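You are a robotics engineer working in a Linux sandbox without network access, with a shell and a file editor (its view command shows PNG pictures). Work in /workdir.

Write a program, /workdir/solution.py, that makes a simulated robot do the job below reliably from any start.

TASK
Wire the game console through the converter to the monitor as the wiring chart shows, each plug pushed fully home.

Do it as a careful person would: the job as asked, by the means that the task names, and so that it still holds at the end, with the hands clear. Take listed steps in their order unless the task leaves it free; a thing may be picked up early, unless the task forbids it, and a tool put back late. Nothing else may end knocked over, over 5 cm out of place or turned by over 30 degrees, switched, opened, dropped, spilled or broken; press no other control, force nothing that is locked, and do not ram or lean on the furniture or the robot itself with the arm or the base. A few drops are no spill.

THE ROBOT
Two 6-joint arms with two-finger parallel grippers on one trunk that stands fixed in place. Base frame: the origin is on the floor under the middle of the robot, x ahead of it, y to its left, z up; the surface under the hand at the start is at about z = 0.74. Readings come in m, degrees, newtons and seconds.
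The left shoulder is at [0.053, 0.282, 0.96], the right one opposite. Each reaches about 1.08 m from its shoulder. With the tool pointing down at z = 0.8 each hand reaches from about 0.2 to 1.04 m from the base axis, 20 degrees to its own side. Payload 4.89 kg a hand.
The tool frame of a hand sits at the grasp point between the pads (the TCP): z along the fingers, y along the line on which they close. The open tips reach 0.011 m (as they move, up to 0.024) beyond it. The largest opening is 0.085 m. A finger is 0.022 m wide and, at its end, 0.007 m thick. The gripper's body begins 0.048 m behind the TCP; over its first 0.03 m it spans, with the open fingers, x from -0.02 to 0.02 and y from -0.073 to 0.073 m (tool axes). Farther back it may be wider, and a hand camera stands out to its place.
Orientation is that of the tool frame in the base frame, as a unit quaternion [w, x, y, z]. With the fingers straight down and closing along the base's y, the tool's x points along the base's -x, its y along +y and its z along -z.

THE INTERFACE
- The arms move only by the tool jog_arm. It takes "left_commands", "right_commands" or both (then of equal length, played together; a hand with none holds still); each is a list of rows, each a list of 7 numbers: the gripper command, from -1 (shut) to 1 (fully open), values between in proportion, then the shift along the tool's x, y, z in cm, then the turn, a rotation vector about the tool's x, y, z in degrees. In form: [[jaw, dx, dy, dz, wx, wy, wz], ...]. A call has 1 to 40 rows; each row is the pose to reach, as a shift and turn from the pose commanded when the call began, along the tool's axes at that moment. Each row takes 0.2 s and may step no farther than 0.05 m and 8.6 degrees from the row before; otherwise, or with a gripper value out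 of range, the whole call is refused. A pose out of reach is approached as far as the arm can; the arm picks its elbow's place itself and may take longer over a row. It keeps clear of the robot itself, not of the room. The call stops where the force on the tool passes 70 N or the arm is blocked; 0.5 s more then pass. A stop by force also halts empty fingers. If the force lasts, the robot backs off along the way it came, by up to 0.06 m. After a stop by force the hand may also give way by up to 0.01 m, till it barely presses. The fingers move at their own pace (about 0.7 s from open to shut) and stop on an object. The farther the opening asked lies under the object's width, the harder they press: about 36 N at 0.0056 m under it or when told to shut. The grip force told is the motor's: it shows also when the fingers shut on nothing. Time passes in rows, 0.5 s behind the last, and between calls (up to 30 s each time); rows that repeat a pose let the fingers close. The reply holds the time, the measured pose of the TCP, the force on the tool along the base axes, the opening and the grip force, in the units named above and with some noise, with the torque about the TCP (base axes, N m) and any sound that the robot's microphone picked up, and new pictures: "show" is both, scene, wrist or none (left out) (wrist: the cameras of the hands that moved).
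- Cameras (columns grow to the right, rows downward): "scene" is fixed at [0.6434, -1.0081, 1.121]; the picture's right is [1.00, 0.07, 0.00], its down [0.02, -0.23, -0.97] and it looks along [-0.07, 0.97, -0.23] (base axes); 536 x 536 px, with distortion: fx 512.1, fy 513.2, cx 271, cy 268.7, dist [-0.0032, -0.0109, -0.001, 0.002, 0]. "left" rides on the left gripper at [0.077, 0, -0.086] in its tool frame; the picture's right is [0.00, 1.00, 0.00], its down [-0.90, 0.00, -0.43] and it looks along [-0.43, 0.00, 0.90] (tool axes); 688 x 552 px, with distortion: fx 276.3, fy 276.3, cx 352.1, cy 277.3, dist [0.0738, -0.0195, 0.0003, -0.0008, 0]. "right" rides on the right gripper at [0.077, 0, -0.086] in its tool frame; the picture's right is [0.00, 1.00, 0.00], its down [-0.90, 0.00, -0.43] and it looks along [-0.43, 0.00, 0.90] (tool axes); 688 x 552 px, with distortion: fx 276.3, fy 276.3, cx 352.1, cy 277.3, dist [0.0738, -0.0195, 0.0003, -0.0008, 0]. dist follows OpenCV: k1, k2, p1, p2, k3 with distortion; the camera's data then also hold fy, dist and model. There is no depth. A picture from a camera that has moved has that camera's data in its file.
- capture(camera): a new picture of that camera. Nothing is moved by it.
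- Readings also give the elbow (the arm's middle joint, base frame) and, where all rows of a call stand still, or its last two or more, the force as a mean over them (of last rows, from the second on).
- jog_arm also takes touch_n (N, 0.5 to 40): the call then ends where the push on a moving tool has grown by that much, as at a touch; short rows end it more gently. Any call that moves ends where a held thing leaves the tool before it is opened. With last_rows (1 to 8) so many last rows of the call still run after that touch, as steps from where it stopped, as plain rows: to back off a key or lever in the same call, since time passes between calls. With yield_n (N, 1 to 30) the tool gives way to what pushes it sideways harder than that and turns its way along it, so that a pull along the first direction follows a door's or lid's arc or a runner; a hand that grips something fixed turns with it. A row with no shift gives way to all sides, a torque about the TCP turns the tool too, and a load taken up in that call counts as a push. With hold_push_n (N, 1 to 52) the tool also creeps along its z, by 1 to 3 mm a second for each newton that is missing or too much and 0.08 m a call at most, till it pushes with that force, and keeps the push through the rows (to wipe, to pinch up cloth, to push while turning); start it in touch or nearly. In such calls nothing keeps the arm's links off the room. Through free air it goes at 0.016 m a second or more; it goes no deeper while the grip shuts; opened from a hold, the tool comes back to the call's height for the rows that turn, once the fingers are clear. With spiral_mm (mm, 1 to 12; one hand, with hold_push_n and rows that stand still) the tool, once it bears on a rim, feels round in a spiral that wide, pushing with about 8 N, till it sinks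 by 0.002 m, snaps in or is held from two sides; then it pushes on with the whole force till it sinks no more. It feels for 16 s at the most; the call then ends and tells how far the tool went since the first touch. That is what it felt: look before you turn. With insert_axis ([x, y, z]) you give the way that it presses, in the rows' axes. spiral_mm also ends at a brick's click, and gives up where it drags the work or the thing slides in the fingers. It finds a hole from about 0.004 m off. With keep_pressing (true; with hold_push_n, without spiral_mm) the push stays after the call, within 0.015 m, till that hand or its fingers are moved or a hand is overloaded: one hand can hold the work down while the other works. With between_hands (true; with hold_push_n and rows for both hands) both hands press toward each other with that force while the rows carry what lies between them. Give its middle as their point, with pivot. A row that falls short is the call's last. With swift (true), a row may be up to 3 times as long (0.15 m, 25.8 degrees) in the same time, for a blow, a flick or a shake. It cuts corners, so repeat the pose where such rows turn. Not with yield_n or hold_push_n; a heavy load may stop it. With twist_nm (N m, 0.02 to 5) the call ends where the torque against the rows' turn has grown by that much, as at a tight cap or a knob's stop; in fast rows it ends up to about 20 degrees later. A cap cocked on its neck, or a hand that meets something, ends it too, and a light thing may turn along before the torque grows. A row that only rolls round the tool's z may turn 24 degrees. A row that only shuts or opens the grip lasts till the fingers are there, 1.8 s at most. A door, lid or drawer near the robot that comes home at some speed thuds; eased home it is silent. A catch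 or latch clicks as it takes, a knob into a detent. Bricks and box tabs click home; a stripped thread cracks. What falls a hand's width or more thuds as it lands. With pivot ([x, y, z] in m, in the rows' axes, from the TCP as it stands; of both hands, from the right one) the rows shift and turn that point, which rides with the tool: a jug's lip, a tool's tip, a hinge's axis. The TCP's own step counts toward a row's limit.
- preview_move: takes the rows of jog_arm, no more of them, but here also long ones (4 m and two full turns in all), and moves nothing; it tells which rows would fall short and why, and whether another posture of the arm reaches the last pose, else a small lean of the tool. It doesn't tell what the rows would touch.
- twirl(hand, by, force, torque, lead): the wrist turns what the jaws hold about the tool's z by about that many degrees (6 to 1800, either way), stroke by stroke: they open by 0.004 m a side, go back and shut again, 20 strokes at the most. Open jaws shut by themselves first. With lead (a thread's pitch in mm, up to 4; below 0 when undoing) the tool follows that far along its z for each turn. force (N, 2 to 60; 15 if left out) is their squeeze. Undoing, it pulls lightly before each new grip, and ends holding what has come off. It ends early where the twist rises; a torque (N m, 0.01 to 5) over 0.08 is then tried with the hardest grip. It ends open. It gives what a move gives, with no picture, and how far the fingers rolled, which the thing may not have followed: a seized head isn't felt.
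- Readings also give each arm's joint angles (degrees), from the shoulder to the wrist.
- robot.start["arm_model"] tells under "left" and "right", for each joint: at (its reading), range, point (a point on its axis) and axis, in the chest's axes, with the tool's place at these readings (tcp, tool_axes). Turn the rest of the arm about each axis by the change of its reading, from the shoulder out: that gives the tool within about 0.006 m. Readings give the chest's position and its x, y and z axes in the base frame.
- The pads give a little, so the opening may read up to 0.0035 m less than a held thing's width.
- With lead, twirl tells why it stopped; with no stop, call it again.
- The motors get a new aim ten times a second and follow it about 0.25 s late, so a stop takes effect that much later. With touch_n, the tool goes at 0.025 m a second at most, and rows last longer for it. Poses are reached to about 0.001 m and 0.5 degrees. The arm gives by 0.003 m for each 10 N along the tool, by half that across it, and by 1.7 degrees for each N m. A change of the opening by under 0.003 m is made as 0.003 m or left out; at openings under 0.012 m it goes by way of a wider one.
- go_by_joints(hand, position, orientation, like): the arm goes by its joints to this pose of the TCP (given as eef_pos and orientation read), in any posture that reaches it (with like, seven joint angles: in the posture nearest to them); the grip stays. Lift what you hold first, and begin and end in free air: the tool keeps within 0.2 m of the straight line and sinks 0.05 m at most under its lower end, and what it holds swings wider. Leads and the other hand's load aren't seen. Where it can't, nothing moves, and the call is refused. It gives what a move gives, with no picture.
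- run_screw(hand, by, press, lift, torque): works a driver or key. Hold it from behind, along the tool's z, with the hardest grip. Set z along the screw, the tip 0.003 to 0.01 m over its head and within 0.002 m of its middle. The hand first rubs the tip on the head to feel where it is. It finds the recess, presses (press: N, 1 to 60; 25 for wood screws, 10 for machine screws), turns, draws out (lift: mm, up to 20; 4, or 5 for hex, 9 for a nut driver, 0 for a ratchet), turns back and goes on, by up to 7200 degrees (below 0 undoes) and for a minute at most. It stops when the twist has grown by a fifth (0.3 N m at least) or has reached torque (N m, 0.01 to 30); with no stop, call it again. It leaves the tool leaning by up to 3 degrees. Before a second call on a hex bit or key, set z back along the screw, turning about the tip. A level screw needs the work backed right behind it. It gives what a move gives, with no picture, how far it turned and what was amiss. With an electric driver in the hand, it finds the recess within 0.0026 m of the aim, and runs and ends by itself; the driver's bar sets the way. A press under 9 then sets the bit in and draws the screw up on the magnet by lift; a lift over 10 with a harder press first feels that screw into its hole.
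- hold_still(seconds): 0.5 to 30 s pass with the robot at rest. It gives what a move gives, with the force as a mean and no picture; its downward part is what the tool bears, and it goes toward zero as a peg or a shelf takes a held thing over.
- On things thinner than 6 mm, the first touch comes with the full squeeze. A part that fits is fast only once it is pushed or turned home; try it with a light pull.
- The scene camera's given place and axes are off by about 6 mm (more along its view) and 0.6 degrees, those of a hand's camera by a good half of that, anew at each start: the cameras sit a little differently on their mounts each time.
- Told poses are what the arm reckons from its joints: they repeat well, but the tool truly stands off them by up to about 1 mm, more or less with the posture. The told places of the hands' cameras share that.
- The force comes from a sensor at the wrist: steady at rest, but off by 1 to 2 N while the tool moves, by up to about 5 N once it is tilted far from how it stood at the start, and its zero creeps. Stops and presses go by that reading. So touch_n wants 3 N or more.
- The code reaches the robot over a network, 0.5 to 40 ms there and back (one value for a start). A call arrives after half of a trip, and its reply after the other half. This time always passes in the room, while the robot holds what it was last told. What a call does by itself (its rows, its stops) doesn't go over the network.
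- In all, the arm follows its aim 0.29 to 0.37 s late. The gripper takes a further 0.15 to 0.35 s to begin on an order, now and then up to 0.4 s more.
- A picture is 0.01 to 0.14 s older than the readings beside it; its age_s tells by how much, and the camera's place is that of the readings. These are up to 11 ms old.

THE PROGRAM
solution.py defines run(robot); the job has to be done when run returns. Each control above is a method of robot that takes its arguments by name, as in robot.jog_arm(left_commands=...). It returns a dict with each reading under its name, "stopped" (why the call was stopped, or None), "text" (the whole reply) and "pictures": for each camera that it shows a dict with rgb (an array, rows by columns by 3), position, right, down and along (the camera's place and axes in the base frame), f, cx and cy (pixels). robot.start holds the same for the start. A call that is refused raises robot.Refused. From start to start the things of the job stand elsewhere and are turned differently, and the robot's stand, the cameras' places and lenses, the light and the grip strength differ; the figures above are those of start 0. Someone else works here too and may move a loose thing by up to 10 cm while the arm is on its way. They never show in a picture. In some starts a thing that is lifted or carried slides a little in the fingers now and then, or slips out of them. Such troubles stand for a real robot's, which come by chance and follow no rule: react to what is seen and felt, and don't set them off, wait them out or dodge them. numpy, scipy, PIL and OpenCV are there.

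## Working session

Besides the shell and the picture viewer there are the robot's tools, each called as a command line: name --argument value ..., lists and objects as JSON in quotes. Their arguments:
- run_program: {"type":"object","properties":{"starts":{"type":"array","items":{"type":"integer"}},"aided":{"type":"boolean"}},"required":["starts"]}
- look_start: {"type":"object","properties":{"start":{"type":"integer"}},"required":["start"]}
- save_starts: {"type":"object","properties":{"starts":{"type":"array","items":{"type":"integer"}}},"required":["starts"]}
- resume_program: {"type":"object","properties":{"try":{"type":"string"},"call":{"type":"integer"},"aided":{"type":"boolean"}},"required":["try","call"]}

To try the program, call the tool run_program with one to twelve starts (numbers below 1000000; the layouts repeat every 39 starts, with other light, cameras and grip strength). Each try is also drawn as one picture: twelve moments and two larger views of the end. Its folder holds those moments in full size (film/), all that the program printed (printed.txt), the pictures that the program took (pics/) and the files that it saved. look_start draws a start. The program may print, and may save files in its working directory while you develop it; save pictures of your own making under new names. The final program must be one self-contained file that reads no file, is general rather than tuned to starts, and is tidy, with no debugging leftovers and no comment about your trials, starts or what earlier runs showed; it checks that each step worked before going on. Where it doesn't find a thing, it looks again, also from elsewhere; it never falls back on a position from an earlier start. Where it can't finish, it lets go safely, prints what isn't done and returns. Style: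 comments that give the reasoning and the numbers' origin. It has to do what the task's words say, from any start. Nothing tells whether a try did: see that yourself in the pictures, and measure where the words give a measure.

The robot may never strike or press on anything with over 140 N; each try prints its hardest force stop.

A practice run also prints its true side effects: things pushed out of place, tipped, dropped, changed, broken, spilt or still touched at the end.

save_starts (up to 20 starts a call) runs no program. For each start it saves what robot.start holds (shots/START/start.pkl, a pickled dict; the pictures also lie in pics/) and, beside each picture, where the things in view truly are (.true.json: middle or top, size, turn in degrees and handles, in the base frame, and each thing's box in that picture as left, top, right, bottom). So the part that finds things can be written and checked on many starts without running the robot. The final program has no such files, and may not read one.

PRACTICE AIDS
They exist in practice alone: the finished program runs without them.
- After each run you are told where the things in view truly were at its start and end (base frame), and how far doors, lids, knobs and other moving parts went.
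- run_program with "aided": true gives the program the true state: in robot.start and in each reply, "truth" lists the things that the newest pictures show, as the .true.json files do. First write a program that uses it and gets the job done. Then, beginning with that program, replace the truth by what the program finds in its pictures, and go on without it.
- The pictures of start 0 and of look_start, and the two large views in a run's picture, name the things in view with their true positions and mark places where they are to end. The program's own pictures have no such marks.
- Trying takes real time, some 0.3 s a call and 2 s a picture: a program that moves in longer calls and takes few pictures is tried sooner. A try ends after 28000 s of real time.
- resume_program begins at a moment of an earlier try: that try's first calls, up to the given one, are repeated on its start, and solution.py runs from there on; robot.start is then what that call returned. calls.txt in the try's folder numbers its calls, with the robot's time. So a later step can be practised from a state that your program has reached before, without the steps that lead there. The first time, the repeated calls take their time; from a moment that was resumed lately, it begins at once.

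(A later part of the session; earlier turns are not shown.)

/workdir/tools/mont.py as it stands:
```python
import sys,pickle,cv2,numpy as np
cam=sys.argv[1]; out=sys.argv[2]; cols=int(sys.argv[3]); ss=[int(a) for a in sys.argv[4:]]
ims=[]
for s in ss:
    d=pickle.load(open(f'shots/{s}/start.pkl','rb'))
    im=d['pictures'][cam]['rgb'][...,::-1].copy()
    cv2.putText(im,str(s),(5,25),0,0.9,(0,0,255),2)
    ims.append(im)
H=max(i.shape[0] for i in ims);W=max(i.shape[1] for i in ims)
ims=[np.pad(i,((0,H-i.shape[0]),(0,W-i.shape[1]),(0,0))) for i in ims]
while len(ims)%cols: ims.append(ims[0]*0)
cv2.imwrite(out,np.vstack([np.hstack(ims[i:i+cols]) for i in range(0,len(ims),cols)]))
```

View /workdir/view/a.png

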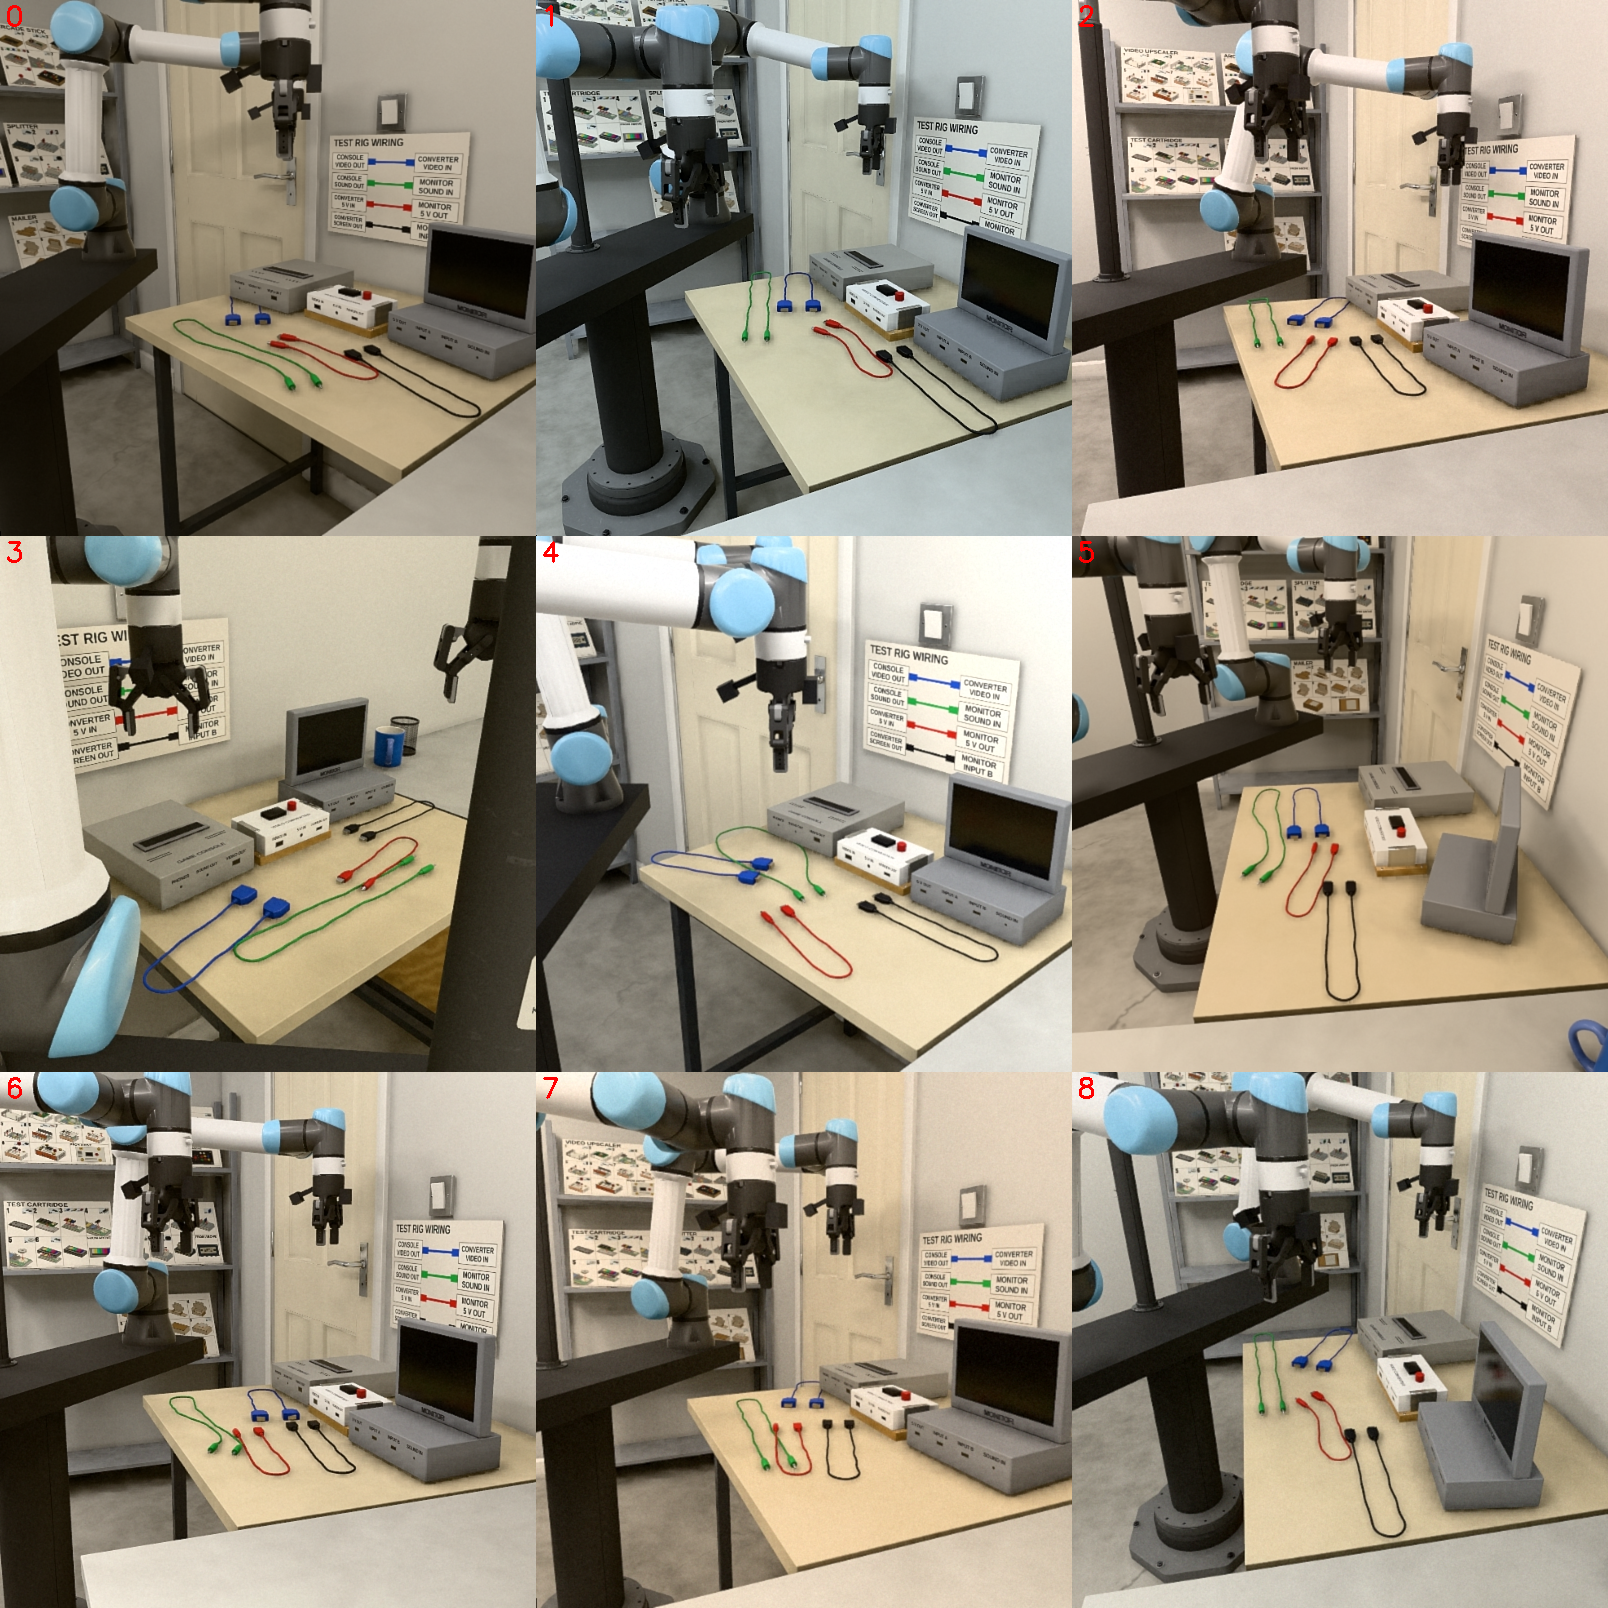

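```bash
cd /workdir; python3 tools/mont.py scene view/c.png 3 18 19 20 21 22 23 24 25 26; python3 tools/mont.py scene view/d.png 4 27 28 29 30 31 32 33 34 35 36 37 38; grep -h -o '"name": "rig monitor"[^}]*' shots/*/pics/*true.json | sort -u | head -30
```

```text
"name": "rig monitor", "centre": [0.573, -0.603, 0.852], "size": [0.228, 0.15, 0.225], "yaw": -84.0, "tilt": 0, "foot_top_z": [0.74, 0.965]
"name": "rig monitor", "centre": [0.573, -0.603, 0.852], "size": [0.228, 0.15, 0.225], "yaw": -84.0, "tilt": 0, "foot_top_z": [0.74, 0.965], "box": [154, 274, 393, 509]
"name": "rig monitor", "centre": [0.573, -0.603, 0.852], "size": [0.228, 0.15, 0.225], "yaw": -84.0, "tilt": 0, "foot_top_z": [0.74, 0.965], "box": [317, 229, 488, 427]
"name": "rig monitor", "centre": [0.607, -0.611, 0.852], "size": [0.228, 0.15, 0.225], "yaw": -92.0, "tilt": 0, "foot_top_z": [0.74, 0.965], "box": [-2, 242, 49, 313]
"name": "rig monitor", "centre": [0.607, -0.611, 0.852], "size": [0.228, 0.15, 0.225], "yaw": -92.0, "tilt": 0, "foot_top_z": [0.74, 0.965], "box": [105, 285, 389, 547]
"name": "rig monitor", "centre": [0.607, -0.611, 0.852], "size": [0.228, 0.15, 0.225], "yaw": -92.0, "tilt": 0, "foot_top_z": [0.74, 0.965], "box": [351, 233, 531, 445]
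"name": "rig monitor", "centre": [0.717, -0.524, 0.852], "size": [0.228, 0.15, 0.225], "yaw": -91.0, "tilt": 0, "foot_top_z": [0.74, 0.965], "box": [-3, 259, 140, 450]
"name": "rig monitor", "centre": [0.717, -0.524, 0.852], "size": [0.228, 0.15, 0.225], "yaw": -91.0, "tilt": 0, "foot_top_z": [0.74, 0.965], "box": [172, 172, 274, 300]
"name": "rig monitor", "centre": [0.717, -0.524, 0.852], "size": [0.228, 0.15, 0.225], "yaw": -91.0, "tilt": 0, "foot_top_z": [0.74, 0.965], "box": [310, 345, 484, 517]
"name": "rig monitor", "centre": [0.772, -0.215, 0.852], "size": [0.228, 0.15, 0.225], "yaw": -92.0, "tilt": 0, "foot_top_z": [0.74, 0.965], "box": [-3, 277, 67, 391]
"name": "rig monitor", "centre": [0.772, -0.215, 0.852], "size": [0.228, 0.15, 0.225], "yaw": -92.0, "tilt": 0, "foot_top_z": [0.74, 0.965], "box": [247, 297, 481, 531]
"name": "rig monitor", "centre": [0.772, -0.215, 0.852], "size": [0.228, 0.15, 0.225], "yaw": -92.0, "tilt": 0, "foot_top_z": [0.74, 0.965], "box": [258, 192, 357, 298]
"name": "rig monitor", "centre": [0.896, -0.099, 0.852], "size": [0.228, 0.15, 0.225], "yaw": -109.0, "tilt": 0, "foot_top_z": [0.74, 0.965], "box": [243, 99, 376, 264]
"name": "rig monitor", "centre": [0.896, -0.099, 0.852], "size": [0.228, 0.15, 0.225], "yaw": -109.0, "tilt": 0, "foot_top_z": [0.74, 0.965], "box": [352, 343, 497, 533]
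"name": "rig monitor", "centre": [0.896, -0.099, 0.852], "size": [0.228, 0.15, 0.225], "yaw": -109.0, "tilt": 0, "foot_top_z": [0.74, 0.965], "box": [45, 348, 249, 543]
"name": "rig monitor", "centre": [0.896, 0.023, 0.852], "size": [0.228, 0.15, 0.225], "yaw": -50.0, "tilt": 0, "foot_top_z": [0.74, 0.965], "box": [-3, 356, 172, 535]
"name": "rig monitor", "centre": [0.896, 0.023, 0.852], "size": [0.228, 0.15, 0.225], "yaw": -50.0, "tilt": 0, "foot_top_z": [0.74, 0.965], "box": [336, 306, 511, 541]
"name": "rig monitor", "centre": [0.896, 0.023, 0.852], "size": [0.228, 0.15, 0.225], "yaw": -50.0, "tilt": 0, "foot_top_z": [0.74, 0.965], "box": [353, 238, 503, 423]
"name": "rig monitor", "centre": [0.906, -0.096, 0.852], "size": [0.228, 0.15, 0.225], "yaw": -48.0, "tilt": 0, "foot_top_z": [0.74, 0.965], "box": [340, 327, 572, 542]
"name": "rig monitor", "centre": [0.906, -0.096, 0.852], "size": [0.228, 0.15, 0.225], "yaw": -48.0, "tilt": 0, "foot_top_z": [0.74, 0.965], "box": [354, 239, 516, 420]
"name": "rig monitor", "centre": [0.906, -0.096, 0.852], "size": [0.228, 0.15, 0.225], "yaw": -48.0, "tilt": 0, "foot_top_z": [0.74, 0.965], "box": [89, 309, 227, 432]
"name": "rig monitor", "centre": [0.917, -0.079, 0.852], "size": [0.228, 0.15, 0.225], "yaw": -48.0, "tilt": 0, "foot_top_z": [0.74, 0.965], "box": [31, 311, 207, 427]
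"name": "rig monitor", "centre": [0.917, -0.079, 0.852], "size": [0.228, 0.15, 0.225], "yaw": -48.0, "tilt": 0, "foot_top_z": [0.74, 0.965], "box": [353, 303, 593, 542]
"name": "rig monitor", "centre": [0.917, -0.079, 0.852], "size": [0.228, 0.15, 0.225], "yaw": -48.0, "tilt": 0, "foot_top_z": [0.74, 0.965], "box": [390, 254, 545, 434]
"name": "rig monitor", "centre": [0.93, -0.084, 0.852], "size": [0.228, 0.15, 0.225], "yaw": -53.0, "tilt": 0, "foot_top_z": [0.74, 0.965], "box": [-3, 324, 192, 450]
"name": "rig monitor", "centre": [0.93, -0.084, 0.852], "size": [0.228, 0.15, 0.225], "yaw": -53.0, "tilt": 0, "foot_top_z": [0.74, 0.965], "box": [345, 249, 475, 438]
"name": "rig monitor", "centre": [0.93, -0.084, 0.852], "size": [0.228, 0.15, 0.225], "yaw": -53.0, "tilt": 0, "foot_top_z": [0.74, 0.965], "box": [351, 300, 573, 521]
"name": "rig monitor", "centre": [0.934, -0.05, 0.852], "size": [0.228, 0.15, 0.225], "yaw": -81.0, "tilt": 0, "foot_top_z": [0.74, 0.965], "box": [-3, 316, 208, 515]
"name": "rig monitor", "centre": [0.934, -0.05, 0.852], "size": [0.228, 0.15, 0.225], "yaw": -81.0, "tilt": 0, "foot_top_z": [0.74, 0.965], "box": [410, 324, 684, 558]
"name": "rig monitor", "centre": [0.934, -0.05, 0.852], "size": [0.228, 0.15, 0.225], "yaw": -81.0, "tilt": 0, "foot_top_z": [0.74, 0.965], "box": [415, 206, 524, 364]
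```

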